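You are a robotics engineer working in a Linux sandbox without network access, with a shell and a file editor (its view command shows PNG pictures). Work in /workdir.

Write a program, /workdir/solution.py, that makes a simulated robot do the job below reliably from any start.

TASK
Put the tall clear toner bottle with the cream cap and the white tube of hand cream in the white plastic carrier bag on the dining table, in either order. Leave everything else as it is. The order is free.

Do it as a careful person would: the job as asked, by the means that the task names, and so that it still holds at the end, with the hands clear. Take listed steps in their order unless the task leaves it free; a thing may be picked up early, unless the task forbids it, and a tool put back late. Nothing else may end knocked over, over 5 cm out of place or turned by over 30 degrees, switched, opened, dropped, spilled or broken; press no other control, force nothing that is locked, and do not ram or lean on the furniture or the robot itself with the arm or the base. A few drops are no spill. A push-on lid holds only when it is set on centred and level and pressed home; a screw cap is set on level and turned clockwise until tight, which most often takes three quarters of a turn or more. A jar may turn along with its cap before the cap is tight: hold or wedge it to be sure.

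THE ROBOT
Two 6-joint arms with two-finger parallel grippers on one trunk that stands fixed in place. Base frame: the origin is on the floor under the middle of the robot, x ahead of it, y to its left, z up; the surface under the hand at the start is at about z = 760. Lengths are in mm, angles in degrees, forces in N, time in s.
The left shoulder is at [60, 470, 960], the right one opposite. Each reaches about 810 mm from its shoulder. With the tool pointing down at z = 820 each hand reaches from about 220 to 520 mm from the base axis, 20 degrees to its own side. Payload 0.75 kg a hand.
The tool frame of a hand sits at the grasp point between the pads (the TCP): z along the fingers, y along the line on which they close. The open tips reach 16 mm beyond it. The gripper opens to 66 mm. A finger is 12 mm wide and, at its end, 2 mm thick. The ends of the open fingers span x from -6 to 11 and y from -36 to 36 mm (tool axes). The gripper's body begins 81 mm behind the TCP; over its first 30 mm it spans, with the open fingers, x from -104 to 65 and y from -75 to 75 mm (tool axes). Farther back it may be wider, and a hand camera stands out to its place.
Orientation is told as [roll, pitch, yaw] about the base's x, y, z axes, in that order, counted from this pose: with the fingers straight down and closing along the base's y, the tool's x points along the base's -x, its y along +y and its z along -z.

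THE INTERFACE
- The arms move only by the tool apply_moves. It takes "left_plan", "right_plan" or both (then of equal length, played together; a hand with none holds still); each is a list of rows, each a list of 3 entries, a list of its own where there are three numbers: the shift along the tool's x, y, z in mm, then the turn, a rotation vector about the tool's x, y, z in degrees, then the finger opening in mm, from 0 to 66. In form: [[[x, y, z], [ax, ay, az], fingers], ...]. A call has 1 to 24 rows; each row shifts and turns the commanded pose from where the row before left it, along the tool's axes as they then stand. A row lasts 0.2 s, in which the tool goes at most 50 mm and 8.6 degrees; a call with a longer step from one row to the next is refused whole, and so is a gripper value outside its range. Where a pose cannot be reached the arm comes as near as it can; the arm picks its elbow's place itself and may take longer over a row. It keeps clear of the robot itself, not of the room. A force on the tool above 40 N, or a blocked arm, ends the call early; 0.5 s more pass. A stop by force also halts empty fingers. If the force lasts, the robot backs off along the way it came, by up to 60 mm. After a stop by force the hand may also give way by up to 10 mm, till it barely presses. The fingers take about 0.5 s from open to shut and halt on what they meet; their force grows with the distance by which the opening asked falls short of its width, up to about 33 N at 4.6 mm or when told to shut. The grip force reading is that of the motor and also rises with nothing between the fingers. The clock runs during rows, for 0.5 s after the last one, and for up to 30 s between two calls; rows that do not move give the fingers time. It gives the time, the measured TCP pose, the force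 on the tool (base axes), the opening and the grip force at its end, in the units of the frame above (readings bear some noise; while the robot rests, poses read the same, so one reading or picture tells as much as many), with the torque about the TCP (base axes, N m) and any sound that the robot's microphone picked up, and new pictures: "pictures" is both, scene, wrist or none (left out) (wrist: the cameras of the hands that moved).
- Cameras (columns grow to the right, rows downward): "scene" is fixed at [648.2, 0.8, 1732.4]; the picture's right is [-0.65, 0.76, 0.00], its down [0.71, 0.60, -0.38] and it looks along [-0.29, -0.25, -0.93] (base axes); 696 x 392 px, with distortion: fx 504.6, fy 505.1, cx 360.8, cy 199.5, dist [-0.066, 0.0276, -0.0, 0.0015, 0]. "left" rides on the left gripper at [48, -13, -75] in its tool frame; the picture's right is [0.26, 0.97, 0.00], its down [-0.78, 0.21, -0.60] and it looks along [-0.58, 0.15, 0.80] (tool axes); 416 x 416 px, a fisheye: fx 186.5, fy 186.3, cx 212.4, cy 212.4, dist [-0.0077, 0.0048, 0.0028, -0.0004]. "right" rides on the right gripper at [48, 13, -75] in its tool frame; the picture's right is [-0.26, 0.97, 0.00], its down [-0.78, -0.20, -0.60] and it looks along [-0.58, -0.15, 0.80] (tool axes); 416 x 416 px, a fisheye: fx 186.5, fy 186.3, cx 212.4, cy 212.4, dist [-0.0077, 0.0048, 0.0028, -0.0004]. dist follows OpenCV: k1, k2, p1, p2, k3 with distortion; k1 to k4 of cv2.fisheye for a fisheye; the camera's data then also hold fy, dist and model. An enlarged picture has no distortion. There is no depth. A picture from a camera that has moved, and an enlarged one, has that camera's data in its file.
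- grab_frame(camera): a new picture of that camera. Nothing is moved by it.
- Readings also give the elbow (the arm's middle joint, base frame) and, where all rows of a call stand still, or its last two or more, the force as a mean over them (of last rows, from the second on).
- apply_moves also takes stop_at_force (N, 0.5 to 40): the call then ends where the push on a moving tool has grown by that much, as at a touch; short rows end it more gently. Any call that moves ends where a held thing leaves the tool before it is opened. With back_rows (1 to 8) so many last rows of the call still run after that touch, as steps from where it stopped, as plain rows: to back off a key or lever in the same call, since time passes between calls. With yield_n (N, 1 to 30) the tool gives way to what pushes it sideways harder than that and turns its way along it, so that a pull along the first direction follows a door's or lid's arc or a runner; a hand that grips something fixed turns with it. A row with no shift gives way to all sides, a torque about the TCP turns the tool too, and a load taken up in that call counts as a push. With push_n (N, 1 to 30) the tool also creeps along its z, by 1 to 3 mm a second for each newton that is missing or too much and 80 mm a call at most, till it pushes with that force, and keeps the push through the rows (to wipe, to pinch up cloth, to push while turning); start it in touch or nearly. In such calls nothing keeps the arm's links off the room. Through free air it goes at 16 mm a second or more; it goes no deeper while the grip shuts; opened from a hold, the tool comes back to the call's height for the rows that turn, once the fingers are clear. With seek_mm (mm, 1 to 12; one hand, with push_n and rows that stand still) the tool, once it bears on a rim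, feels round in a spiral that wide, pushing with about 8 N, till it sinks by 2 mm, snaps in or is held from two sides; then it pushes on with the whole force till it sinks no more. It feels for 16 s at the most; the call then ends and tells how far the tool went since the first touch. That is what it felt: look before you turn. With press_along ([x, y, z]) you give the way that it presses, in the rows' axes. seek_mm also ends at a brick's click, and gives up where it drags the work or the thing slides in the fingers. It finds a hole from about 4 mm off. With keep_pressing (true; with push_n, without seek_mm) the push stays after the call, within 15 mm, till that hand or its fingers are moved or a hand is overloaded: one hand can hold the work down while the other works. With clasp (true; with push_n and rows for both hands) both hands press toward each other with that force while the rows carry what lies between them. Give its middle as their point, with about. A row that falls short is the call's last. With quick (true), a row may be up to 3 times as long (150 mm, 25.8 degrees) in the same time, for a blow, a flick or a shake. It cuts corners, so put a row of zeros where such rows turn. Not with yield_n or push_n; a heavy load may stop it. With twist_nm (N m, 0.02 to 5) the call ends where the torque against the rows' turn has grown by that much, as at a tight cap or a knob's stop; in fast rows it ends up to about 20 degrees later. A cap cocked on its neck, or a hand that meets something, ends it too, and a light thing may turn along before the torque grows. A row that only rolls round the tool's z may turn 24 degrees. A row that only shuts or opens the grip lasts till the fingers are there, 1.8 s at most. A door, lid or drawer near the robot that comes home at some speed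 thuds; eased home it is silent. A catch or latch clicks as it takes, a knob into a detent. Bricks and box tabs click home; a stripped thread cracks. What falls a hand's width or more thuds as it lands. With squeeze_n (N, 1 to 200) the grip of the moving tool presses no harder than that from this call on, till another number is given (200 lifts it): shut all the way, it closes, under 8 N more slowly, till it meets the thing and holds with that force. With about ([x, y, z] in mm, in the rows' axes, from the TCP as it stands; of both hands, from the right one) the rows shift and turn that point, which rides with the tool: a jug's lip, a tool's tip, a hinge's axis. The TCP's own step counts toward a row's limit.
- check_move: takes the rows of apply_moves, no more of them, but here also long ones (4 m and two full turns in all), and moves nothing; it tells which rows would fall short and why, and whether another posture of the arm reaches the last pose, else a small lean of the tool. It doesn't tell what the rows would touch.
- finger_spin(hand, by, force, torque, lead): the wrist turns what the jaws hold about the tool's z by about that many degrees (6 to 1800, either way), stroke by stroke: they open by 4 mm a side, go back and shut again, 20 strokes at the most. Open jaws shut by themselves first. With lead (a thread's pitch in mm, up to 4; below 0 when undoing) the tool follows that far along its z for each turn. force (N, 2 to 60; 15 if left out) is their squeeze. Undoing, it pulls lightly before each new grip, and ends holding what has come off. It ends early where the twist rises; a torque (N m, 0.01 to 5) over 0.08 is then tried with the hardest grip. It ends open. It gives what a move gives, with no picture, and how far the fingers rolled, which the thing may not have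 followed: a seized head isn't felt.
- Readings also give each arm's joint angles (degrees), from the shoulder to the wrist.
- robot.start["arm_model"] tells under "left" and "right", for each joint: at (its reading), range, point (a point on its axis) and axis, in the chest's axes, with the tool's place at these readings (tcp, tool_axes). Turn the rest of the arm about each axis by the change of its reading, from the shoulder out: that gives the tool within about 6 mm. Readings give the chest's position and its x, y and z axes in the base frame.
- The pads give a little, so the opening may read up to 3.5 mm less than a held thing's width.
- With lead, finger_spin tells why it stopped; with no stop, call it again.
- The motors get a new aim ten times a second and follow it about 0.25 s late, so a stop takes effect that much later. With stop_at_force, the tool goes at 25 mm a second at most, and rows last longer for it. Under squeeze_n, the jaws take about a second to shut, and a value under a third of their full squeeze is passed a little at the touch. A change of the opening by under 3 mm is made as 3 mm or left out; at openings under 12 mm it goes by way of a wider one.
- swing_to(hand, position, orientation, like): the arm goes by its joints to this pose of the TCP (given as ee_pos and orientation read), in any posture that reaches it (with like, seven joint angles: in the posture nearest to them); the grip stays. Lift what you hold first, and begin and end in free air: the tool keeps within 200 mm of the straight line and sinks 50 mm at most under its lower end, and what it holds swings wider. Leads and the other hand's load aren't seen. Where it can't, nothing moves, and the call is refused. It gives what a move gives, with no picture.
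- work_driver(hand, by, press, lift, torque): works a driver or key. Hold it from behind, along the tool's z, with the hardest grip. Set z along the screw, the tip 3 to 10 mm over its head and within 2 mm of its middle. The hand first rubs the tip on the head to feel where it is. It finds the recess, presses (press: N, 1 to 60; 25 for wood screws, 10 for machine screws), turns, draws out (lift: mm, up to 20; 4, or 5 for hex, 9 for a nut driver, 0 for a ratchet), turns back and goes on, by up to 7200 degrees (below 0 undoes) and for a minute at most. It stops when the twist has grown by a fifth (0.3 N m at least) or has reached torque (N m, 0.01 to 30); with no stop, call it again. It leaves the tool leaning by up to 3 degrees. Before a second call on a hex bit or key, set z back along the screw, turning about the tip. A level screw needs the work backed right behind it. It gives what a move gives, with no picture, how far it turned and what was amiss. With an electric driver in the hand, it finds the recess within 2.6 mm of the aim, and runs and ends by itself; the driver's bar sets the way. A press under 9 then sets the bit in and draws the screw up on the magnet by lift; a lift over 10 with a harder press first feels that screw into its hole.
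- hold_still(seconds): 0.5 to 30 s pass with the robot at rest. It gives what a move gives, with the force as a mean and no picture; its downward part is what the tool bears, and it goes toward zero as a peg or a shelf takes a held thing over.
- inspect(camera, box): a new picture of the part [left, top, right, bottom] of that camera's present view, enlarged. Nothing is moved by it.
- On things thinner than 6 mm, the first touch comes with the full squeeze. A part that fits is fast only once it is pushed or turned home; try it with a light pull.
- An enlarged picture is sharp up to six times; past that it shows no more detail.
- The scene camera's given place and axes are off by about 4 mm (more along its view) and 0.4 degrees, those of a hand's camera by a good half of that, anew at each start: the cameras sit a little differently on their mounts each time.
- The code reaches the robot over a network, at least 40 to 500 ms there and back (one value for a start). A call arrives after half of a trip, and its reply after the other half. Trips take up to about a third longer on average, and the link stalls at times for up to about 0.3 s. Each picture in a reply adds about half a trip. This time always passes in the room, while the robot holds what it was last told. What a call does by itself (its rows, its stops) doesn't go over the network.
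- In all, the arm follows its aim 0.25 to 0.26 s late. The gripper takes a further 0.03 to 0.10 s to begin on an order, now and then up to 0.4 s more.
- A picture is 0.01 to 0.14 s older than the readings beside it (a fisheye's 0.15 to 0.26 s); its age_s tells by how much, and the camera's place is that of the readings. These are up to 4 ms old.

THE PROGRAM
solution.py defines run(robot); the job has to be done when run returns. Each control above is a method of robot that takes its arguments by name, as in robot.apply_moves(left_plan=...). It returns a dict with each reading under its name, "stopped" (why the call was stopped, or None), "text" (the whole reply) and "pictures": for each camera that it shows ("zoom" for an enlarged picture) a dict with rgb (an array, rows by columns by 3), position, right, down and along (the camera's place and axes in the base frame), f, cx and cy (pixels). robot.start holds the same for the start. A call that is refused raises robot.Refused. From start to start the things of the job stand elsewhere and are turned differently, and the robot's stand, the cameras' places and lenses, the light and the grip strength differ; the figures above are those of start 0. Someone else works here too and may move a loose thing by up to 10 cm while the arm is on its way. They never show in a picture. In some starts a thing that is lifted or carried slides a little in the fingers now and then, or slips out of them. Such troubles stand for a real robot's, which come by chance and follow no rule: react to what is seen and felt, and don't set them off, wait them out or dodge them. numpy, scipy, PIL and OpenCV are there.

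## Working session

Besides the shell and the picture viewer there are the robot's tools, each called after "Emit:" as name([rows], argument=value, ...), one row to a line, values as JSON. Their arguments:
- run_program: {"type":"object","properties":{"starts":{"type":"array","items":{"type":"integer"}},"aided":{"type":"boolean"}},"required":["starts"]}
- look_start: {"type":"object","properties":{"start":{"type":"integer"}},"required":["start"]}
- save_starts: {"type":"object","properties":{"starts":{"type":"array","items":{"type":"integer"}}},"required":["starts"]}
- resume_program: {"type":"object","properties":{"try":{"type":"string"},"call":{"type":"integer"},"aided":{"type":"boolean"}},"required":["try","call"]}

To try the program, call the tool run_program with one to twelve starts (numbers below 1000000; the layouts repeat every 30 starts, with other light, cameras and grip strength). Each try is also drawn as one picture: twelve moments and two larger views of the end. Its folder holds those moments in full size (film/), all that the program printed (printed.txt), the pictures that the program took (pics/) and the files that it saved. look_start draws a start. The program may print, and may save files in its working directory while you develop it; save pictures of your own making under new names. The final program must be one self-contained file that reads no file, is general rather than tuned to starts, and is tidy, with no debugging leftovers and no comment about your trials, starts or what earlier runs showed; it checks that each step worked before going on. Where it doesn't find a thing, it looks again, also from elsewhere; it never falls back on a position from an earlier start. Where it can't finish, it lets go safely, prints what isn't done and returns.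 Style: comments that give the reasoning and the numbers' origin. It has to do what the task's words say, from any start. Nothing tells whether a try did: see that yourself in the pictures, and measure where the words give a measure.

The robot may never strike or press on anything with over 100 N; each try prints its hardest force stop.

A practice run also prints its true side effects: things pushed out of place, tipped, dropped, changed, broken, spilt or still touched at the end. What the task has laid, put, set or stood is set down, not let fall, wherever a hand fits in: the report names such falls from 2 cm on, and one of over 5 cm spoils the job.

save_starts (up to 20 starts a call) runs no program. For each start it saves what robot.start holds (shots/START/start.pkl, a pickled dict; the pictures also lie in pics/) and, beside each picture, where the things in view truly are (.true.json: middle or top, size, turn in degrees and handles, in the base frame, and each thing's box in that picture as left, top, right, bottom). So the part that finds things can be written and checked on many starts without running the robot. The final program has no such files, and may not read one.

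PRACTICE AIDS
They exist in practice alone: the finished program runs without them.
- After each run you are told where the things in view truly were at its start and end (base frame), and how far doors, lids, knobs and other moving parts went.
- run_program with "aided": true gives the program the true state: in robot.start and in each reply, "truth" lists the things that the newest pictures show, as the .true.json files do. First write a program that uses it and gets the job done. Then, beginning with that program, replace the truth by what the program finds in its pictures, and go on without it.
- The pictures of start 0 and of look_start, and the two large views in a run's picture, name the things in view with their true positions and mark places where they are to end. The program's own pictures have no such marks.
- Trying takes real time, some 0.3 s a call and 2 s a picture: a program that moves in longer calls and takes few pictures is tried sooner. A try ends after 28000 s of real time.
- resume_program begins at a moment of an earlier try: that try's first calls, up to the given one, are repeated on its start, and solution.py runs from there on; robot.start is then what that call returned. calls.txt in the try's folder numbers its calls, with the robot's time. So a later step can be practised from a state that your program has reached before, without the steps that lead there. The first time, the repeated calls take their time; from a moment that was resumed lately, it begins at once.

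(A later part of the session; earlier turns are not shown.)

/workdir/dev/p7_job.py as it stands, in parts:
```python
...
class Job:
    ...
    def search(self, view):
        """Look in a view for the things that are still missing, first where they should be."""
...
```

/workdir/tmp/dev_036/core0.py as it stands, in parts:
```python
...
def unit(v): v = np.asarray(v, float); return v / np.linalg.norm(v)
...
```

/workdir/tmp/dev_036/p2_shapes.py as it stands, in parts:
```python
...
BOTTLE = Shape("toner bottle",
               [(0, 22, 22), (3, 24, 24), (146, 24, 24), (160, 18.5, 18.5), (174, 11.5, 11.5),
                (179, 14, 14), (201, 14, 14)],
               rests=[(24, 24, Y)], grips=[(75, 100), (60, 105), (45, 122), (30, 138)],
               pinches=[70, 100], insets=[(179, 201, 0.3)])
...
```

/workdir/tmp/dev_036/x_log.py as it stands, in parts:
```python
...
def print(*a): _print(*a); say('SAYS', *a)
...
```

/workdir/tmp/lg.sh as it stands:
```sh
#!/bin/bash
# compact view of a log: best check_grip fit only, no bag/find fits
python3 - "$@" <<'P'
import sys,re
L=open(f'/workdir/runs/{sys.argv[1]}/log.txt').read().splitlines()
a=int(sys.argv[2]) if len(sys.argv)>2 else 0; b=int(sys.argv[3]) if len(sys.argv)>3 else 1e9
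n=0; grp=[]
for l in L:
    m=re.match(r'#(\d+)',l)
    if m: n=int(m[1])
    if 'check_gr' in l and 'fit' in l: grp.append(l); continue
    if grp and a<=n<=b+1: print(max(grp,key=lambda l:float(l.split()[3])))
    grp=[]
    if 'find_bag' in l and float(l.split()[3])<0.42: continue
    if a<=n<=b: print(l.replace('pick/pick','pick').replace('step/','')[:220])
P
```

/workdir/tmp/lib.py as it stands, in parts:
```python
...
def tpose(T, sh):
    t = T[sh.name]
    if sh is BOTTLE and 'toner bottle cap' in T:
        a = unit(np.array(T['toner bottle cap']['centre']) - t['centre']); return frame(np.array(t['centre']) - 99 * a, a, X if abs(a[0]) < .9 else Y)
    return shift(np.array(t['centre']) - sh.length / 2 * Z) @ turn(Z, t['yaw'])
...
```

```bash
cd /workdir; bash tmp/lg.sh 037_start710 0 75 | cut -c1-230; cat runs/037_start710/printed.txt | head -5; ls runs/037_start710 runs/037_start710/film
```

```text
#1 t3 park/travel l11 w66.0 [359 477 1093] d[-6 -252 -20] F15
#2 t5 park/travel l5 w66.0 [304 561 1097] d[52 -83 0] F15
#3 t8 park/travel r11 w66.0 [424 -343 1095] d[-135 319 -50] F20
#4 t11 park/travel r10 w66.0 [302 -561 1092] d[119 216 9] F15
     fit search/find_bag car 0.87 moved [-1 0 0] 
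     fit search/find_on_ ton 0.67 moved [0 0 0]  at [385 295] up col 0.20
     fit search/find_on_ han 0.33 moved [7 -8 0]  at [187 -688] up col 0.01
     fit search/find_on_ han 0.75 moved [3 5 0]  at [523 285] up col 0.20
SURVEY [('ton', '[-241 501 100]'), ('han', '[-103 488 70]')] bag [639 -200 760] yaw 2 todo ['ton', 'han']
PICK left toner bottle [385 295 760] standing angle 75 h 99 across 13 q [-52 45 92 51 103 -147] cost 0.86
#9 t21 take_bea/travel l11 w66.0 [316 376 1116] d[-16 184 -16] F14
#10 t22 take_bea/travel l2 w66.0 [302 342 1122] d[12 31 -4] F13
     fit calibrat/confirm_ ton 0.74 moved [0 0 0] 
     fit calibrat/confirm_ ton 0.75 moved [0 0 0] 
     fit calibrat/sight ton 0.77 moved [24 11 -3] 
     cal left [ 1.3  0.  -0.1 -3.4  0.9 -0.3] [-5.9  2.1  0.1]
     fit approach/confirm_ han 0.86 moved [0 0 0] 
     fit approach/confirm_ han 0.86 moved [0 0 0] 
#14 t28 approach/travel l11 w66.0 [286 345 1271] d[4 -6 -148] F20
#15 t31 approach/travel l11 w66.0 [343 309 1214] d[-54 35 56] F9
#16 t34 approach/travel l11 w66.0 [383 257 1071] d[-38 53 135] F3
#17 t37 approach/travel l11 w66.0 [377 223 941] d[5 37 126] F7
#18 t39 approach/travel l5 w66.0 [367 214 886] d[10 11 51] F7
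     fit calibrat/confirm_ ton 0.73 moved [0 0 0] 
     fit calibrat/confirm_ ton 0.73 moved [0 0 0] 
     fit calibrat/sight ton 0.47 moved [-3 5 -2] 
     cal left [ 1.  -0.  -0.1 -2.9  1.1 -1. ] [-4.9 -0.9  0. ]
#21 t42 pick/approach l2 w66.0 [369 229 869] d[-3 -20 15] F14
#22 t43 pick/approach l1 w66.0 [369 234 872] d[-1 -2 1] F21
#23 t44 pick/approach l1 w66.0 [369 234 876] d[-1 1 6] F15
     fit approach/sight ton 0.40 moved [0 0 0] 
#25 t46 pick/approach l2 w66.0 [374 253 871] d[-5 -21 15] F20
#26 t48 pick/approach l1 w66.0 [375 257 871] d[0 -2 11] F21
     fit approach/sight ton 0.38 moved [-1 -1 0] 
#28 t50 pick/approach l3 w66.0 [383 298 860] d[-9 -39 20] F19
#29 t52 move_alo/pick l3 w41.6 [383 298 861] d[1 0 7] F13
#30 t53 pick/withdraw l3 w41.4 [385 297 894] d[0 2 -26] F14
     fit pick/check_gr ton 0.43 moved [0 0 2] s 102 off [0 0 -1] ang 18
#32 t58 stand/carry_to l11 w40.9 [400 282 964] d[-14 15 -60] F20
#33 t61 stand/carry_to l11 w40.9 [410 191 897] d[-8 91 77] F19
#34 t66 stand/carry_to l20 w40.9 [444 77 1005] d[-20 118 -95] F6
#35 t68 stand/carry_to l4 w40.9 [441 79 927] d[4 -2 74] F7
     fit carry_to/check_gr ton 0.33 moved [5 -1 -5] s 105 off [3 -1 -7] ang 23
#37 t71 stand/set_down l3 w40.9 [443 78 913] d[-3 1 9] F15
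#38 t72 stand/set_down l1 w40.9 [445 75 916] d[0 0 -2] F15
#39 t74 stand/set_down l4 w40.9 [448 74 888] d[2 -1 33] F8
#40 t75 set_down/lower_an l1 w40.9 [448 74 882] d[2 -1 7] F9
#41 t76 set_down/lower_an l1 w40.9 [448 74 877] d[2 -1 6] F9
#42 t77 set_down/lower_an l1 w40.9 [448 74 872] d[2 -1 7] F10
#43 t78 set_down/lower_an l1 w40.9 [449 74 870] d[1 -1 3] F11
#44 t79 set_down/lower_an l1 w40.9 [450 73 870] d[1 0 -2] F14
#45 t81 lower_an/let_go l3 w66.0 [449 73 867] d[1 -1 -4] F10 heard: thud
#46 t83 let_go/withdraw l4 w66.0 [419 102 871] d[30 -29 -9] F16
#47 t84 let_go/withdraw l2 w66.0 [421 103 888] d[0 -1 -4] F16
#48 t86 let_go/withdraw l4 w66.0 [391 131 906] d[29 -29 -7] F15
#49 t89 park/travel l14 w66.0 [435 215 1061] d[-53 -88 -146] F10
#50 t92 park/travel l11 w66.0 [418 446 1058] d[13 -239 18] F10
#51 t95 park/travel l9 w66.0 [295 560 1091] d[125 -116 -22] F9
     fit search/find_bag car 0.87 moved [0 0 0] 
     fit search/find_bag car 0.86 moved [0 0 0] 
     fit search/find_on_ ton 0.03 moved [0 14 0]  at [445 91] up col 0.00
     fit search/find_on_ ton 0.28 moved [-5 -9 0]  at [175 -704] up col 0.02
     fit search/find_on_ ton 0.26 moved [10 3 0]  at [160 -742] up col 0.00
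     fit search/find_on_ ton 0.15 moved [4 0 0]  at [439 35] up col 0.20
     fit search/find_on_ ton 0.21 moved [1 -1 0]  at [521 289] up col 0.20
     fit search/find_on_ ton 0.08 moved [3 6 0]  at [188 -539] up col 0.00
     fit search/find_on_ ton 0.16 moved [0 -2 0]  at [565 358] up col 0.00
     fit search/find_on_ ton 0.10 moved [0 -2 0]  at [615 58] up col 0.00
     fit search/find_on_ ton 0.07 moved [-1 2 0]  at [614 247] up col 0.00
     fit search/find_on_ ton 0.09 moved [2 -4 0]  at [567 31] up col 0.00
     fit search/find_on_ ton 0.10 moved [4 -3 0]  at [249 357] up col 0.00
     fit search/find_on_ ton 0.77 moved [-2 -2 0]  at [503 28] ly col 0.20
     fit search/find_on_ ton 0.42 moved [2 -1 0]  at [502 29] ly col 0.20
     fit search/find_on_ ton 0.41 moved [-2 1 0]  at [453 41] ly col 0.20
     fit search/find_on_ ton 0.50 moved [9 -2 0]  at [484 33] ly col 0.20
     fit search/find_on_ ton 0.41 moved [7 13 0]  at [502 28] ly col 0.20
     fit search/find_on_ han 0.78 moved [0 0 0]  at [523 285] up col 0.20
SURVEY [('ton', '[-131 231 24]'), ('han', '[-104 488 70]')] bag [640 -200 760] yaw 1 todo ['ton', 'han']
PICK left toner bottle [405 52 784] LYING angle 105 h 71 across 10 q [-46 51 64 0 47 -33] cost 0.07
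#70 t115 take_bea/travel l11 w66.0 [461 313 1077] d[-169 251 22] F17
#71 t117 take_bea/travel l6 w66.0 [434 101 1045] d[32 211 30] F21
     fit calibrat/confirm_ ton 0.81 moved [0 0 0] 
     fit calibrat/confirm_ ton 0.81 moved [0 0 0] 
     fit calibrat/sight ton 0.76 moved [1 -3 -3] 
     cal left [ 1.2  0.  -0.1 -3.2  1.2 -1.7] [-3.9 -0.3  0.1]
     fit approach/confirm_ han 0.86 moved [0 0 0] 
     fit approach/confirm_ han 0.86 moved [0 0 0] 
#75 t122 approach/travel l9 w66.0 [457 56 879] d[-19 43 168] F8
     fit calibrat/confirm_ ton 0.61 moved [0 -1 0] 
     fit calibrat/confirm_ ton 0.62 moved [0 -1 0] 
     fit calibrat/sight ton 0.68 moved [-3 -6 -6] 
     cal left [ 1.6 -0.  -0.1 -3.9  1.3 -2.4] [-1.7  1.5  0.2]
Looking again, because the left arm stopped in row 1 (left hand): the force on the tool passed its limit at 40 N (the readings are from after the stop); the commanded pose is now the measured one.
Looking again, because the toner bottle is not to be seen.
Looking again, because the toner bottle is not to be seen.
Looking again, because the toner bottle is not to be seen.
Looking again, because the toner bottle is not to be seen.
runs/037_start710:
calls.txt
film
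film.png
log.pkl
log.txt
pics
printed.txt
solution.py

runs/037_start710/film:
00_0s.png
01_72s.png
02_147s.png
03_281s.png
04_501s.png
05_650s.png
06_859s.png
07_1140s.png
08_1422s.png
09_1611s.png
10_1707s.png
11_1977s.png
```

View /workdir/runs/037_start710/film.png

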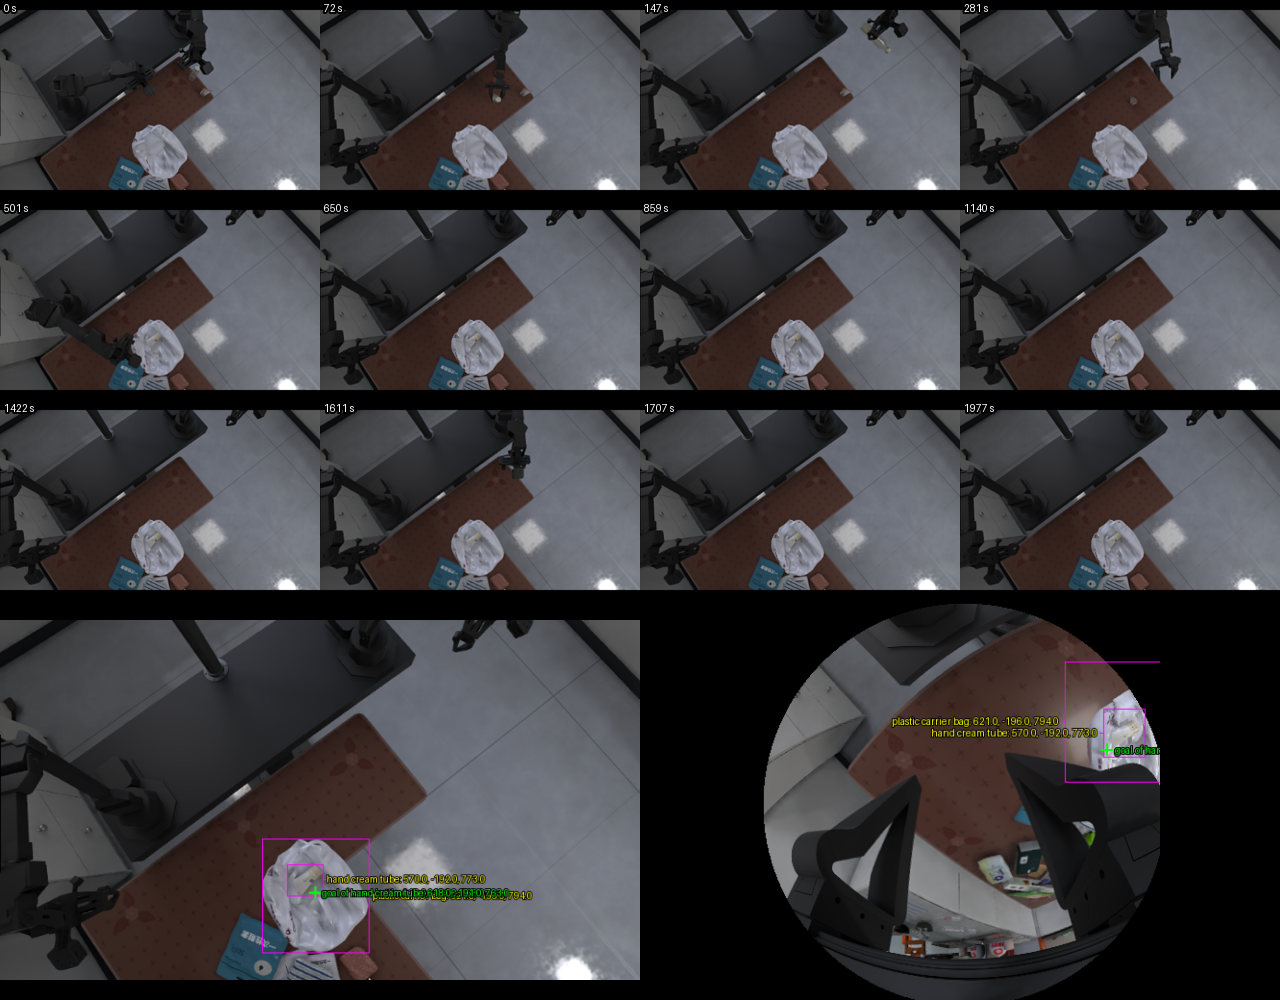

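```bash
cd /workdir; bash tmp/lg.sh 037_start710 75 135 | grep -v "search/find" | cut -c1-260; sed -n 36,50p runs/037_start710/calls.txt | cut -c1-250; sed -n 80,92p runs/037_start710/calls.txt | cut -c1-250; ls runs/037_start710/pics | head -60
```

```text
#75 t122 approach/travel l9 w66.0 [457 56 879] d[-19 43 168] F8
     fit calibrat/confirm_ ton 0.61 moved [0 -1 0] 
     fit calibrat/confirm_ ton 0.62 moved [0 -1 0] 
     fit calibrat/sight ton 0.68 moved [-3 -6 -6] 
     cal left [ 1.6 -0.  -0.1 -3.9  1.3 -2.4] [-1.7  1.5  0.2]
#78 t126 pick/approach l3 w66.0 [457 50 844] d[2 9 29] F8
#79 t127 pick/approach l1 w66.0 [459 51 845] d[-1 -2 -3] F17
#80 t128 pick/approach l1 w66.0 [459 49 847] d[0 -1 -2] F21
     fit approach/sight ton 0.71 moved [0 -1 -1] 
#82 t130 pick/approach l2 w66.0 [464 45 824] d[-3 3 25] F21
     fit approach/sight ton 0.66 moved [0 -2 0] 
#84 t133 pick/approach l4 w66.0 [475 33 784] d[-9 10 40] F30
#85 t134 pick/approach l1 w66.0 [476 32 784] d[1 -1 -5] F19
#86 t135 pick/approach l1 w66.0 [477 32 784] d[-1 0 -10] F19
#87 t136 pick/approach l1 w66.0 [476 32 783] d[-2 0 -15] F22
#88 t137 turn_rou/pick l3 w56.1 [477 32 783] d[-6 2 -20] F11 stopped in row 1 (left hand): the force on the tool passed its limit at 40 N (the readings are from after the stop); the commanded pose is now the measured one
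SAYS Looking again, because the left arm stopped in row 1 (left hand): the force on the tool passed its limit at 40 N (the readings are from after the stop); the commanded pose is now the measured one.
#89 t139 recover/withdraw l6 w43.2 [455 56 848] d[22 -25 -65] F24
#90 t140 recover/withdraw l2 w43.2 [453 56 860] d[2 -2 4] F18
#91 t144 park/travel l11 w43.2 [440 165 1098] d[11 -117 -217] F17
#92 t147 park/travel l11 w42.8 [378 500 1108] d[60 -339 0] F16
#93 t149 park/travel l4 w42.8 [301 563 1097] d[78 -68 15] F14
#107 t164 survey/travel r11 w66.0 [508 -309 1044] d[-208 -252 56] F18
#108 t165 survey/travel r1 w66.0 [513 -273 1035] d[-3 -33 10] F18
#120 t177 park/travel r11 w66.0 [333 -550 1091] d[183 281 -55] F13
#121 t178 park/travel r1 w66.0 [304 -560 1093] d[23 11 7] F14
#122 t181 survey/travel r11 w66.0 [441 -316 1075] d[-141 -244 25] F15
#123 t183 survey/travel r7 w66.0 [388 -90 1039] d[55 -223 35] F19
#135 t195 park/travel r11 w66.0 [417 -427 1083] d[-29 340 -48] F15
36 68.0 s grab_frame
37 70.9 s apply_moves
38 72.0 s apply_moves
39 73.7 s apply_moves
40 74.8 s apply_moves
41 75.9 s apply_moves
42 77.0 s apply_moves
43 78.1 s apply_moves
44 79.1 s apply_moves
45 80.9 s apply_moves
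46 82.6 s apply_moves
47 83.9 s apply_moves
48 85.6 s apply_moves
49 89.4 s apply_moves
50 92.5 s apply_moves
80 127.8 s apply_moves
81 128.2 s grab_frame
82 129.9 s apply_moves
83 130.3 s grab_frame
84 132.6 s apply_moves
85 133.7 s apply_moves
86 134.8 s apply_moves
87 135.9 s apply_moves
88 137.0 s apply_moves
89 139.1 s apply_moves
90 140.4 s apply_moves
91 143.7 s apply_moves
92 146.9 s apply_moves
000_left.json
000_left.png
000_right.json
000_right.png
000_scene.json
000_scene.png
006_scene.json
006_scene.png
007_zoom.json
007_zoom.png
008_zoom.json
008_zoom.png
009_zoom.json
009_zoom.png
013_zoom.json
013_zoom.png
015_left.json
015_left.png
016_zoom.json
016_zoom.png
024_zoom.json
024_zoom.png
026_left.json
026_left.png
030_left.json
030_left.png
034_left.json
034_left.png
039_left.json
039_left.png
046_left.json
046_left.png
067_scene.json
067_scene.png
068_zoom.json
068_zoom.png
069_zoom.json
069_zoom.png
070_zoom.json
070_zoom.png
071_zoom.json
071_zoom.png
073_zoom.json
073_zoom.png
074_zoom.json
074_zoom.png
075_zoom.json
075_zoom.png
076_zoom.json
076_zoom.png
077_zoom.json
077_zoom.png
078_zoom.json
078_zoom.png
079_zoom.json
079_zoom.png
080_zoom.json
080_zoom.png
082_zoom.json
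082_zoom.png
```

```bash
cd /workdir; R=runs/037_start710; python3 - <<'E'
from PIL import Image
R='/workdir/runs/037_start710/'
ims=[Image.open(R+'pics/'+n) for n in ('034_left.png','039_left.png','046_left.png')]
f=Image.open(R+'film/01_72s.png'); print(f.size)
out=Image.new('RGB',(1248,416+500))
for i,im in enumerate(ims): out.paste(im,(416*i,0))
w,h=f.size
out.paste(f.crop((int(w*.42),int(h*.3),int(w*.72),int(h*.62))).resize((800,480),Image.LANCZOS),(0,420))
out.save('/workdir/tmp/a.png')
E
grep -n "check_gr" $R/log.txt | head -20; sed -n 28,37p $R/calls.txt
```

```text
(640, 400)
40:     fit pick/check_gr ton 0.43 moved [0 0 2] s 102 off [0 0 -1] ang 18
41:     fit pick/check_gr ton 0.40 moved [-18 1 -2] s 103 off [0 1 0] ang 19
42:     fit pick/check_gr ton 0.36 moved [-12 0 -3] s 128 off [4 0 -7] ang 26
43:     fit pick/check_gr ton 0.35 moved [-10 1 4] s 152 off [3 0 -7] ang 27
44:     fit pick/check_gr ton 0.28 moved [-28 1 1] s 155 off [4 0 -7] ang 29
49:     fit carry_to/check_gr ton 0.33 moved [5 -1 -5] s 105 off [3 -1 -7] ang 23
50:     fit carry_to/check_gr ton 0.30 moved [-14 -1 -11] s 105 off [3 -1 -7] ang 23
51:     fit carry_to/check_gr ton 0.24 moved [-2 -1 -7] s 137 off [3 -1 -8] ang 21
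52:     fit carry_to/check_gr ton 0.20 moved [-14 -1 -8] s 145 off [2 0 -6] ang 21
53:     fit carry_to/check_gr ton 0.16 moved [2 -1 -2] s 183 off [0 0 -1] ang 16
238:     fit pick/check_gr han 0.56 moved [0 -1 -1] s 55 off [2 -1 -4] ang 19
239:     fit pick/check_gr han 0.48 moved [-18 -1 -8] s 56 off [1 -1 -4] ang 18
240:     fit pick/check_gr han 0.39 moved [-16 0 -6] s 78 off [2 0 -4] ang 24
241:     fit pick/check_gr han 0.29 moved [-12 1 -3] s 103 off [1 1 -2] ang 20
242:     fit pick/check_gr han 0.30 moved [-10 2 1] s 127 off [0 3 0] ang 22
243:     fit pick/check_gr han 0.42 moved [0 1 2] s 56 off [1 0 -2] ang 17
244:     fit pick/check_gr han 0.33 moved [-19 0 -4] s 56 off [0 -1 -2] ang 15
245:     fit pick/check_gr han 0.22 moved [-17 0 -8] s 77 off [2 0 -5] ang 23
246:     fit pick/check_gr han 0.12 moved [2 -4 -8] s 115 off [3 0 -10] ang 18
247:     fit pick/check_gr han 0.12 moved [-4 -4 -14] s 128 off [1 1 -6] ang 11
28 49.8 s apply_moves
29 51.5 s apply_moves
30 53.0 s apply_moves
31 53.4 s grab_frame
32 58.0 s apply_moves
33 61.1 s apply_moves
34 66.0 s apply_moves
35 67.7 s apply_moves
36 68.0 s grab_frame
37 70.9 s apply_moves
```

View /workdir/tmp/a.png

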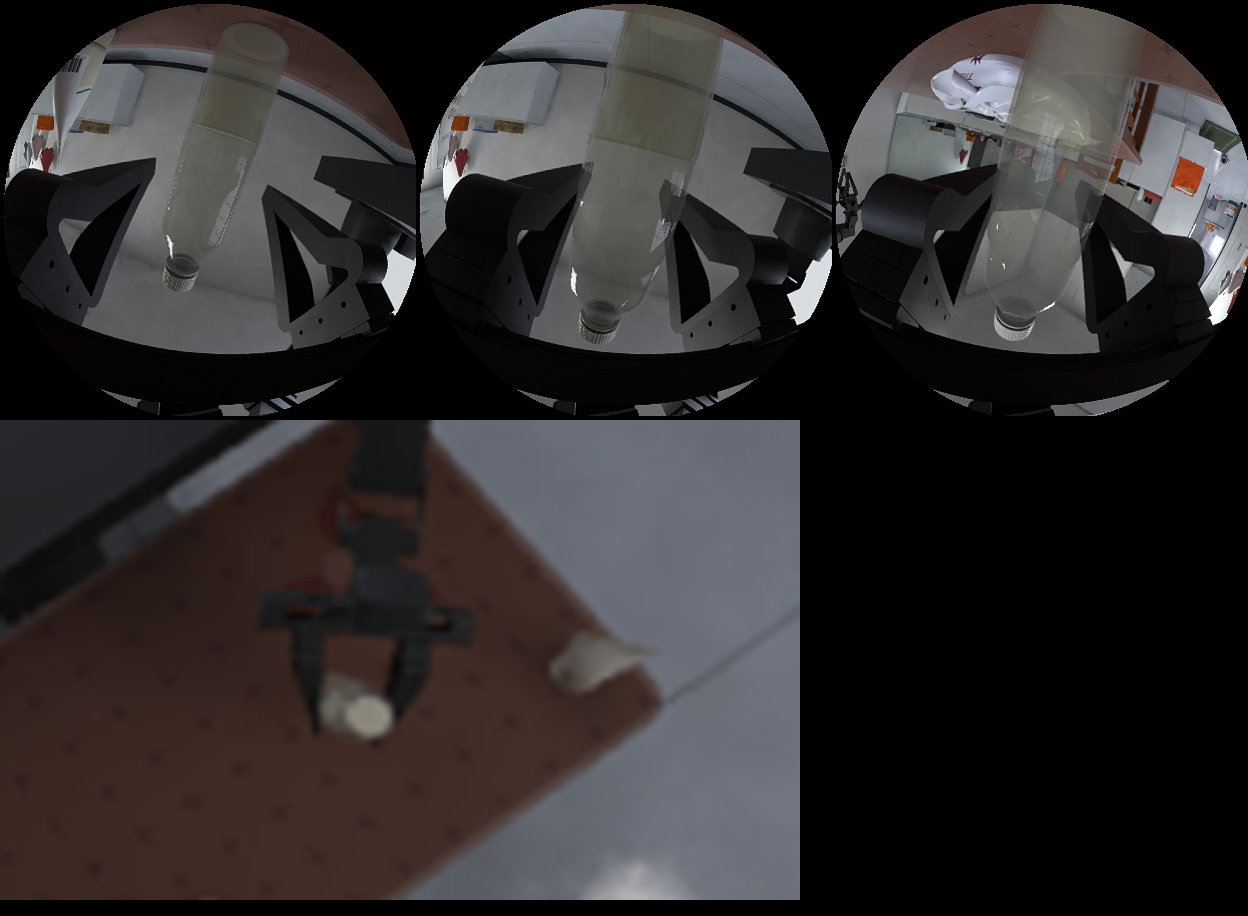

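```bash
cd /workdir; python3 - <<'E'
import glob,re
for f in sorted(glob.glob('runs/0[23]*/log.txt')):
    L=open(f).read().splitlines()
    for i,l in enumerate(L):
        if l.startswith('PICK') and 'LYING' in l:
            j=next((k for k in range(i+1,len(L)) if re.search(r'/pick [lr]3 w(?!66.0)',L[k]) or L[k].startswith(('SAYS','PICK'))),None)
            if j is None or not L[j].startswith('#'): continue
            seq=[];k=j-1
            while L[k].startswith('#'): seq.append(L[k]);k-=1
            g=lambda l:(lambda m:f"z{m[2]}/d{m[3]}/F{m[4]}")(re.search(r'w([\d.]+) \[\S+ \S+ (\d+)\] d\[\S+ \S+ (\S+)\] F(\d+)',l))
            print(f[5:17],l.split()[1][0],l.split()[2][:3],re.search(r'angle \d+ h \d+',l)[0],' '.join(g(x) for x in seq[::-1]),'|',g(L[j]),re.search(r'w[\d.]+',L[j])[0],'STOP' if 'stopped' in L[j] else '')
E
grep -l "heard: thud" runs/0[23]*/log.txt | wc -l; grep -h "let_go.*heard: thud" runs/0[23]*/log.txt | cut -c1-150; echo; grep -c "set_down/lower_an" runs/0[23]*/log.txt | awk -F: '$2>0' | wc -l; grep -h "lower_an/let_go" runs/0[23]*/log.txt | wc -l;  grep "let_go.*heard: thud" runs/0[23]*/log.txt | cut -d: -f1
```

```text
020_start101 r han angle 45 h 61 z790/d28/F29 | z789/d-2/F13 w1.8 
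020_start118 r han angle 70 h 57  | z1092/d7/F3 w65.9 
020_start118 r han angle 70 h 57 z779/d36/F6 z776/d-4/F17 | z776/d-7/F9 w1.5 
028_start330 l ton angle 120 h 72 z783/d32/F21 | z783/d-6/F17 w44.5 
028_start330 r ton angle 60 h 103  | z1097/d2/F2 w65.9 
028_start333 r ton angle 120 h 71  | z1095/d5/F3 w65.8 
028_start333 r ton angle 87 h 106 z785/d36/F6 | z783/d-8/F7 w42.0 
028_start333 l han angle 82 h 62 z780/d40/F11 | z780/d-4/F11 w47.6 
028_start335 r ton angle 87 h 106 z782/d46/F6 z781/d4/F6 | z780/d3/F8 w42.6 
028_start339 l ton angle 45 h 120 z789/d29/F23 z792/d-6/F24 | z791/d-3/F10 w45.6 
028_start339 l han angle 70 h 56 z779/d36/F20 z782/d-6/F15 | z782/d-2/F19 w44.7 
028_start340 l ton angle 75 h 99 z787/d36/F13 | z787/d-5/F12 w45.1 
028_start340 r han angle 105 h 14 z787/d45/F6 | z786/d2/F8 w37.0 
028_start340 r han angle 82 h 62 z799/d51/F14 z795/d15/F6 z782/d14/F16 z783/d1/F20 | z783/d3/F5 w46.8 
030_start523 r ton angle 60 h 104 z783/d34/F20 | z782/d-6/F13 w44.5 
030_start530 l ton angle 105 h 71 z777/d40/F25 | z777/d-3/F24 w42.0 
030_start530 r ton angle 75 h 99 z785/d36/F19 | z784/d-5/F19 w44.2 
030_start531 r han angle 90 h 13  | z1094/d6/F3 w65.9 
037_start710 l ton angle 105 h 71 z784/d40/F30 z784/d-5/F19 z784/d-10/F19 z783/d-15/F22 | z783/d-20/F11 w56.1 STOP
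5
#49 t67 lower_an/let_go r3 w65.9 [427 -49 955] d[0 -2 -8] F2 ton[486 -157 784]t90 pla[659 -261 806] heard: thud
#47 t72 let_go/withdraw r4 w65.9 [456 35 919] d[26 32 -3] F21 heard: thud
#45 t68 lower_an/let_go l3 w66.0 [441 81 854] d[0 -1 -4] F9 heard: thud
#45 t81 lower_an/let_go l3 w66.0 [449 73 867] d[1 -1 -4] F10 heard: thud

45
84
runs/028_start335/log.txt
runs/030_start523/log.txt
runs/030_start530/log.txt
runs/037_start710/log.txt
```

```bash
cd /workdir; bash tmp/lg.sh 030_start523 20 50 | grep -v "search/find" | cut -c1-200; echo; bash tmp/lg.sh 030_start530 20 48 | grep -v "search/find" | cut -c1-200; grep -h "PICK" runs/030_start523/log.txt runs/030_start530/log.txt
```

```text
#21 t37 pick/approach r2 w65.9 [451 51 870] d[-13 -18 2] F17
     fit approach/sight ton 0.36 moved [0 0 1] 
#23 t40 pick/approach r3 w65.9 [478 85 857] d[-26 -34 9] F19
#24 t41 bag_it/pick r3 w41.4 [478 86 856] d[-1 0 -3] F12
#25 t42 pick/withdraw r3 w42.1 [474 86 866] d[2 1 -13] F24
#26 t44 pick/withdraw r3 w40.9 [475 87 896] d[-1 -1 -2] F22
     fit pick/check_gr ton 0.28 moved [8 -1 4] s 106 off [1 -1 -3] ang 24
#28 t49 lay_in_b/carry_to r11 w18.1 [509 52 934] d[-35 36 -9] F8 stopped in row 6 (right hand): the held thing left the tool; the commanded pose is now the measured one
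SAYS Looking again, because the right arm stopped in row 6 (right hand): the held thing left the tool; the commanded pose is now the measured one.
     fit recover/check_gr ton 0.16 moved [-3 2 -3] s 182 off [1 0 -2] ang 22
#30 t53 recover/set_down r5 w18.1 [485 63 937] d[26 -12 -5] F23
#31 t54 recover/set_down r3 w18.1 [481 64 956] d[2 0 5] F9
#32 t55 set_down/lower_an r1 w18.1 [481 65 958] d[2 1 29] F6
#33 t56 set_down/lower_an r1 w18.1 [481 66 961] d[1 0 21] F5
#34 t57 set_down/lower_an r1 w18.1 [482 67 964] d[0 -1 14] F6
#35 t58 set_down/lower_an r1 w18.1 [482 67 965] d[0 -1 7] F9
#36 t60 set_down/lower_an r1 w18.1 [482 67 965] d[0 -1 3] F7
#37 t61 set_down/lower_an r1 w18.1 [482 67 965] d[1 -1 -2] F6
#38 t62 set_down/lower_an r1 w18.1 [482 67 961] d[1 -1 -4] F5
#39 t63 set_down/lower_an r1 w18.1 [482 67 957] d[1 -1 -4] F5
#40 t64 set_down/lower_an r1 w18.1 [482 67 950] d[0 -1 -3] F5
#41 t65 set_down/lower_an r1 w18.1 [482 67 947] d[0 -1 -4] F5
#42 t66 set_down/lower_an r1 w18.1 [482 67 941] d[0 -1 -4] F6
#43 t67 set_down/lower_an r1 w18.1 [483 68 936] d[0 -1 -2] F4
#44 t68 set_down/lower_an r1 w18.1 [483 68 933] d[0 -1 -4] F5
#45 t69 set_down/lower_an r1 w18.1 [484 68 933] d[0 -2 -10] F8
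#46 t71 lower_an/let_go r3 w65.9 [484 68 928] d[0 -2 -11] F5
#47 t72 let_go/withdraw r4 w65.9 [456 35 919] d[26 32 -3] F21 heard: thud
#48 t74 let_go/withdraw r2 w65.9 [455 36 948] d[0 -1 -11] F17
#49 t75 let_go/withdraw r3 w65.9 [427 6 966] d[26 30 -3] F18
#50 t78 park/travel r12 w65.9 [491 -113 1038] d[-71 122 -59] F8

#20 t35 pick/approach l2 w66.0 [369 231 873] d[3 -10 11] F12
#21 t36 pick/approach l1 w66.0 [367 234 871] d[1 0 3] F21
#22 t36 pick/approach l1 w66.0 [369 235 876] d[0 0 4] F8
#23 t37 pick/approach l1 w66.0 [370 233 879] d[2 0 9] F7
     fit approach/sight ton 0.39 moved [0 -1 0] 
#25 t38 pick/approach l2 w66.0 [377 251 875] d[-4 -20 15] F21
#26 t39 pick/approach l1 w66.0 [375 257 872] d[4 -3 12] F21
     fit approach/sight ton 0.35 moved [-1 1 -1] 
#28 t41 pick/approach l3 w66.0 [385 300 858] d[-8 -41 22] F20
#29 t42 move_alo/pick l3 w42.2 [385 301 859] d[1 -1 9] F10
#30 t43 pick/withdraw l3 w42.2 [385 300 896] d[1 0 -29] F19
     fit pick/check_gr ton 0.53 moved [-1 3 1] s 98 off [1 3 -3] ang 17
#32 t48 stand/carry_to l11 w42.0 [400 282 965] d[-14 16 -59] F19
#33 t51 stand/carry_to l11 w42.0 [411 190 896] d[-8 96 79] F20
#34 t56 stand/carry_to l19 w42.0 [441 74 1022] d[-17 119 -115] F7
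#35 t57 stand/carry_to l5 w42.0 [440 74 924] d[4 1 94] F6
     fit carry_to/check_gr ton 0.44 moved [1 -2 3] s 101 off [0 1 -1] ang 21
#37 t60 stand/set_down l2 w42.0 [439 79 911] d[1 -4 7] F2
#38 t62 stand/set_down l4 w42.0 [439 80 880] d[1 0 30] F7
#39 t62 set_down/lower_an l1 w42.0 [440 81 875] d[1 -1 4] F8
#40 t63 set_down/lower_an l1 w42.0 [440 81 871] d[1 -1 3] F5
#41 t64 set_down/lower_an l1 w42.0 [439 81 866] d[1 -1 3] F6
#42 t65 set_down/lower_an l1 w42.0 [440 81 862] d[2 -1 3] F10
#43 t66 set_down/lower_an l1 w42.0 [440 81 862] d[1 -1 -2] F13
#44 t66 set_down/lower_an l1 w42.0 [442 80 861] d[0 0 -7] F16
#45 t68 lower_an/let_go l3 w66.0 [441 81 854] d[0 -1 -4] F9 heard: thud
#46 t69 let_go/withdraw l4 w66.0 [411 109 861] d[30 -29 -12] F17
#47 t70 let_go/withdraw l2 w66.0 [412 111 878] d[0 -2 -5] F16
#48 t71 let_go/withdraw l3 w66.0 [382 140 893] d[29 -30 -7] F15
PICK right toner bottle [472 78 760] standing angle 75 h 99 across 37 q [53 50 81 0 -26 0] cost 0.03
PICK right toner bottle [493 114 784] LYING angle 60 h 104 across 10 q [49 50 70 23 33 159] cost 0.39
PICK left hand cream tube [518 198 760] standing angle 70 h 57 across 27 q [-31 38 119 0 -47 0] cost 0.00
PICK right hand cream tube [436 78 760] standing angle 70 h 57 across 50 q [55 52 84 0 -25 0] cost 0.02
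PICK left toner bottle [387 303 760] standing angle 75 h 99 across 12 q [-51 45 93 50 103 -147] cost 0.86
PICK left toner bottle [408 79 784] LYING angle 105 h 71 across 0 q [-47 51 65 12 53 -45] cost 0.25
PICK right toner bottle [323 95 784] LYING angle 75 h 99 across 0 q [53 50 66 16 58 110] cost 0.27
PICK left hand cream tube [526 292 760] standing angle 70 h 57 across 33 q [-22 35 127 0 -52 0] cost 0.00
PICK right hand cream tube [446 74 760] standing angle 70 h 57 across 48 q [54 51 85 0 -26 0] cost 0.00
```

```bash
cd /workdir; ls runs | cut -d_ -f1 | uniq -c | tail -22; for r in 021 022 023 024 025 026 027 028 031 032 033 034 035 036; do echo $r $(grep -h "lower_an/let_go" runs/${r}_*/log.txt 2>/dev/null | wc -l) $(grep -h "ton\[" runs/${r}_*/log.txt 2>/dev/null | wc -l); done; cat tmp/lib.py; du -sh runs; df -h /workdir | tail -1
```

```text
      3 011
      1 012
      1 013
      4 014
      6 015
      1 016
     12 017
      6 018
      3 019
     10 020
      6 026
     12 027
      6 028
     12 029
     12 030
     12 031
     12 032
     12 033
     12 034
      4 035
      6 036
     12 037
021 0 0
022 0 0
023 0 0
024 0 0
025 0 0
026 3 137
027 11 317
028 22 346
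031 0 0
032 0 0
033 0 0
034 0 0
035 6 130
036 4 119
import pickle, sys, time, json, glob, os
src=''.join(open('/workdir/dev/'+f).read() for f in sorted(os.listdir('/workdir/dev')) if f[0]=='p' and f.endswith('.py'))
exec(compile(src,'parts','exec'))
np.set_printoptions(precision=1, suppress=True, linewidth=170)
def tpose(T, sh):
    t = T[sh.name]
    if sh is BOTTLE and 'toner bottle cap' in T:
        a = unit(np.array(T['toner bottle cap']['centre']) - t['centre']); return frame(np.array(t['centre']) - 99 * a, a, X if abs(a[0]) < .9 else Y)
    return shift(np.array(t['centre']) - sh.length / 2 * Z) @ turn(Z, t['yaw'])
def draw(pic, items, text='', gain=1.3):
    im=np.clip(pic.rgb[...,::-1]*gain,0,255).astype(np.uint8).copy()
    for sh,pose,col in items:
        pts=pic.project(carry(pose,sh.contour(pic,pose,100)[0]))
        for u in pts: cv2.circle(im,(int(round(u[0])),int(round(u[1]))),1,col,-1)
    for i,t in enumerate(text.split('\n')): cv2.putText(im,t,(3,14+15*i),0,0.45,(0,255,255),1)
    return im
def sheet(ims,cols,out='/workdir/tmp/a.png',scale=1):
    h=max(i.shape[0] for i in ims); w=max(i.shape[1] for i in ims)
    M=np.zeros(((len(ims)+cols-1)//cols*h,cols*w,3),np.uint8)
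    for k,i in enumerate(ims): M[k//cols*h:k//cols*h+i.shape[0],k%cols*w:k%cols*w+i.shape[1]]=i
    if scale!=1: M=cv2.resize(M,None,fx=scale,fy=scale,interpolation=cv2.INTER_AREA)
    cv2.imwrite(out,M)
def shots(): return sorted(int(s) for s in os.listdir('/workdir/shots') if s.isdigit())
def shot(s):
    st=pickle.load(open(f'/workdir/shots/{s}/start.pkl','rb')); T=json.load(open(f'/workdir/shots/{s}/pics/000_scene.true.json')); T=T if isinstance(T,list) else T['things']
    return st,{t['name']:t for t in T}
13G	runs
/dev/vda        252G   15G   67G  18% /
```

```bash
cd /workdir; cat > tmp/tilt.py <<'E'
import sys; sys.path.insert(0,'/workdir/tmp')
from lib import *
for r in sorted(sum([glob.glob(f'/workdir/runs/{p}_start*') for p in sys.argv[1:]],[])):
    try: L=pickle.load(open(r+'/log.pkl','rb'))
    except Exception as e: continue
    C=L['calls']
    for i,(n,who,h,q,pose,w,T,F) in enumerate(C):
        if who[-1]=='let_go' and who[-2]=='lower_and_let_go' and 'set_down' in who:
            p=C[i-1]; T=p[6]
            if 'toner bottle' not in T or np.linalg.norm(np.array(T['toner bottle']['centre'])-p[4][:3,3])>100 :
                t=T.get('hand cream tube'); 
                if t: print(r[-12:],n,h,'tube tilt',t.get('tilt'))
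                continue
            a=tpose(T,BOTTLE)[:3,2]; f=unit(p[4][:3,2]*[1,1,0]); s=np.cross(Z,f)
            print(r[-12:],n,h,'BOTTLE fwd %.1f left %.1f'%(np.degrees(np.arcsin(a@f)),np.degrees(np.arcsin(a@s))),'w',p[5],'q',p[3].round())
E
python3 tmp/tilt.py 017 018 019 026 027 028 035 036
```

```text
/018_start16 42 right BOTTLE fwd -2.7 left 3.4 w 40.5 q [ 60.  43.  82.   1. -18.  -3.]
/018_start16 124 left tube tilt 7
/018_start16 161 left tube tilt 2
s/018_start2 93 left tube tilt 0
s/018_start7 87 left tube tilt 3
s/018_start7 133 right tube tilt 1
s/018_start7 176 right tube tilt 10
s/018_start7 217 right tube tilt 0
s/018_start7 263 right tube tilt 0
s/018_start7 307 right tube tilt 0
s/018_start7 350 right tube tilt 0
s/018_start7 393 right tube tilt 0
s/018_start7 435 right tube tilt 0
s/018_start7 485 right tube tilt 5
s/018_start7 529 left tube tilt 2
s/018_start7 572 right tube tilt 3
s/019_start0 61 right BOTTLE fwd 37.2 left 10.4 w 19.1 q [ 55.  54.  41.   9.  66. -17.]
s/019_start5 135 right tube tilt 14
s/019_start9 42 right BOTTLE fwd -0.6 left -1.2 w 42.0 q [ 53.  37.  99.  -2. -32.   1.]
s/019_start9 121 left tube tilt 4
s/019_start9 174 left tube tilt 0
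s/019_start9 279 left tube tilt 1
s/019_start9 335 left BOTTLE fwd -0.1 left 1.3 w 42.5 q [-43.  52.  84.  27. -48. -22.]
026_start101 88 left tube tilt 1
026_start272 88 left tube tilt 0
026_start272 130 right tube tilt 6
027_start272 42 right BOTTLE fwd 0.6 left 4.3 w 40.0 q [ 46.  29. 116. -58. -50.  30.]
027_start272 85 right BOTTLE fwd 1.2 left 2.5 w 40.8 q [ 45.  31. 115. -56. -52.  29.]
027_start272 180 left tube tilt 0
027_start301 85 right tube tilt 8
027_start301 125 left tube tilt 1
027_start302 81 left tube tilt 1
027_start302 135 right tube tilt 1
027_start302 193 right tube tilt 10
027_start302 246 right tube tilt 4
027_start305 42 right BOTTLE fwd -0.4 left 0.4 w 42.0 q [ 48.  20. 119.   2. -22.   0.]
027_start309 43 right BOTTLE fwd 1.1 left -1.4 w 41.8 q [ 53.  39.  96.   0. -29.  -1.]
028_start330 196 right tube tilt 15
028_start330 244 right tube tilt 5
028_start333 234 left tube tilt 0
028_start335 49 right tube tilt 0
028_start335 175 right tube tilt 20
028_start338 44 right BOTTLE fwd -0.1 left -2.5 w 42.3 q [ 72.  51.  58. -64.  50.  92.]
028_start338 84 right BOTTLE fwd 0.2 left -0.8 w 41.7 q [ 69.  51.  62. -61.  35.  79.]
028_start338 129 right BOTTLE fwd -0.4 left -1.9 w 42.0 q [ 69.  50.  63. -71.  33.  90.]
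028_start338 176 right tube tilt 0
028_start338 228 right BOTTLE fwd -1.1 left -0.6 w 41.1 q [ 63.  30. 101.  -0. -12.   2.]
028_start338 313 right tube tilt 17
028_start338 353 right tube tilt 1
028_start338 398 right tube tilt 3
028_start338 440 right tube tilt 20
028_start339 84 left BOTTLE fwd 0.0 left 0.0 w 45.6 q [-59.  45.  66.  -5.  22.   0.]
028_start339 182 right tube tilt 50
028_start339 240 left tube tilt 0
028_start340 96 left BOTTLE fwd 4.6 left 4.3 w 45.1 q [-60.  48.  84.   0. -24.  -2.]
028_start340 185 right tube tilt 27
035_start528 100 left tube tilt 1
035_start531 61 right BOTTLE fwd 0.5 left 0.7 w 43.2 q [ 58.  44.  82. -48. -28.  38.]
035_start531 163 left tube tilt 1
035_start533 92 right tube tilt 15
035_start620 61 left BOTTLE fwd 6.3 left 6.5 w 42.5 q [-46.  30. 120.   3. -41.  -1.]
035_start620 159 left tube tilt 4
036_start671 198 left tube tilt 1
036_start677 215 right tube tilt 9
036_start680 232 left BOTTLE fwd 6.7 left 6.1 w 41.8 q [-47.  32. 118.   3. -42.  -2.]
036_start680 419 left tube tilt 3
```

Emit:
run_program(starts=[530,740,770], aided=true)

```text
start 530: the program ran to its end; ended at 268 s after 183 calls; force stops 0; side effects: none; picture: runs/038_start530/film.png
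truly, at the start (base frame, mm): toner bottle middle [389.0, 298.0, 859.0], turned 148.0 degrees; plastic carrier bag middle [644.0, -198.0, 806.0]; hand cream tube middle [527.0, 289.0, 830.0], turned -144.0 degrees; toner bottle cap middle [389.0, 298.0, 953.0], turned 148.0 degrees
truly, at the end (base frame, mm): toner bottle middle [623.0, -158.0, 784.0], turned -170.0 degrees; plastic carrier bag middle [632.0, -185.0, 795.0]; hand cream tube middle [560.0, -167.0, 774.0], turned 4.0 degrees
truly, parts that move: wipe pack lid turns from 0 (shut) to 160 (open) degrees: -0 at the start, -0 to -0 on the way, -0 at the end
The toner bottle is in the bag.
The hand cream tube is in the bag.

start 740: the program ran to its end; ended at 485 s after 353 calls; force stops 0; side effects: none; picture: runs/038_start740/film.png
truly, at the start (base frame, mm): toner bottle middle [389.0, 298.0, 859.0], turned 148.0 degrees; plastic carrier bag middle [644.0, -197.0, 806.0]; hand cream tube middle [527.0, 289.0, 830.0], turned -144.0 degrees; toner bottle cap middle [389.0, 298.0, 953.0], turned 149.0 degrees
truly, at the end (base frame, mm): toner bottle middle [615.0, -166.0, 784.0], turned -170.0 degrees; plastic carrier bag middle [633.0, -194.0, 795.0]; hand cream tube middle [561.0, -178.0, 773.0], turned -177.0 degrees
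truly, parts that move: wipe pack lid turns from 0 (shut) to 160 (open) degrees: -0 at the start, -0 to -0 on the way, -0 at the end
Looking again, because the hand cream tube has slipped in the fingers.
Looking again, because the right arm stopped in row 10 (right hand): the held thing left the tool; the commanded pose is now the measured one.
Looking again, because the hand cream tube is not in the fingers.
Looking again, because the right arm stopped in row 2 (right hand): the held thing left the tool; the commanded pose is now the measured one.
Looking again, because the hand cream tube is not in the fingers.
The toner bottle is in the bag.
The hand cream tube is in the bag.

start 770: the program ran to its end; ended at 275 s after 190 calls; force stops 0; side effects: none; picture: runs/038_start770/film.png
truly, at the start (base frame, mm): toner bottle middle [389.0, 298.0, 859.0], turned 148.0 degrees; plastic carrier bag middle [644.0, -197.0, 806.0]; hand cream tube middle [527.0, 289.0, 830.0], turned -144.0 degrees; toner bottle cap middle [389.0, 298.0, 953.0], turned 149.0 degrees
truly, at the end (base frame, mm): toner bottle middle [624.0, -166.0, 784.0], turned -161.0 degrees; plastic carrier bag middle [637.0, -192.0, 795.0]; hand cream tube middle [565.0, -188.0, 775.0], turned 6.0 degrees
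truly, parts that move: wipe pack lid turns from 0 (shut) to 160 (open) degrees: -0 at the start, -0 to -0 on the way, -0 at the end
The toner bottle is in the bag.
The hand cream tube is in the bag.
```

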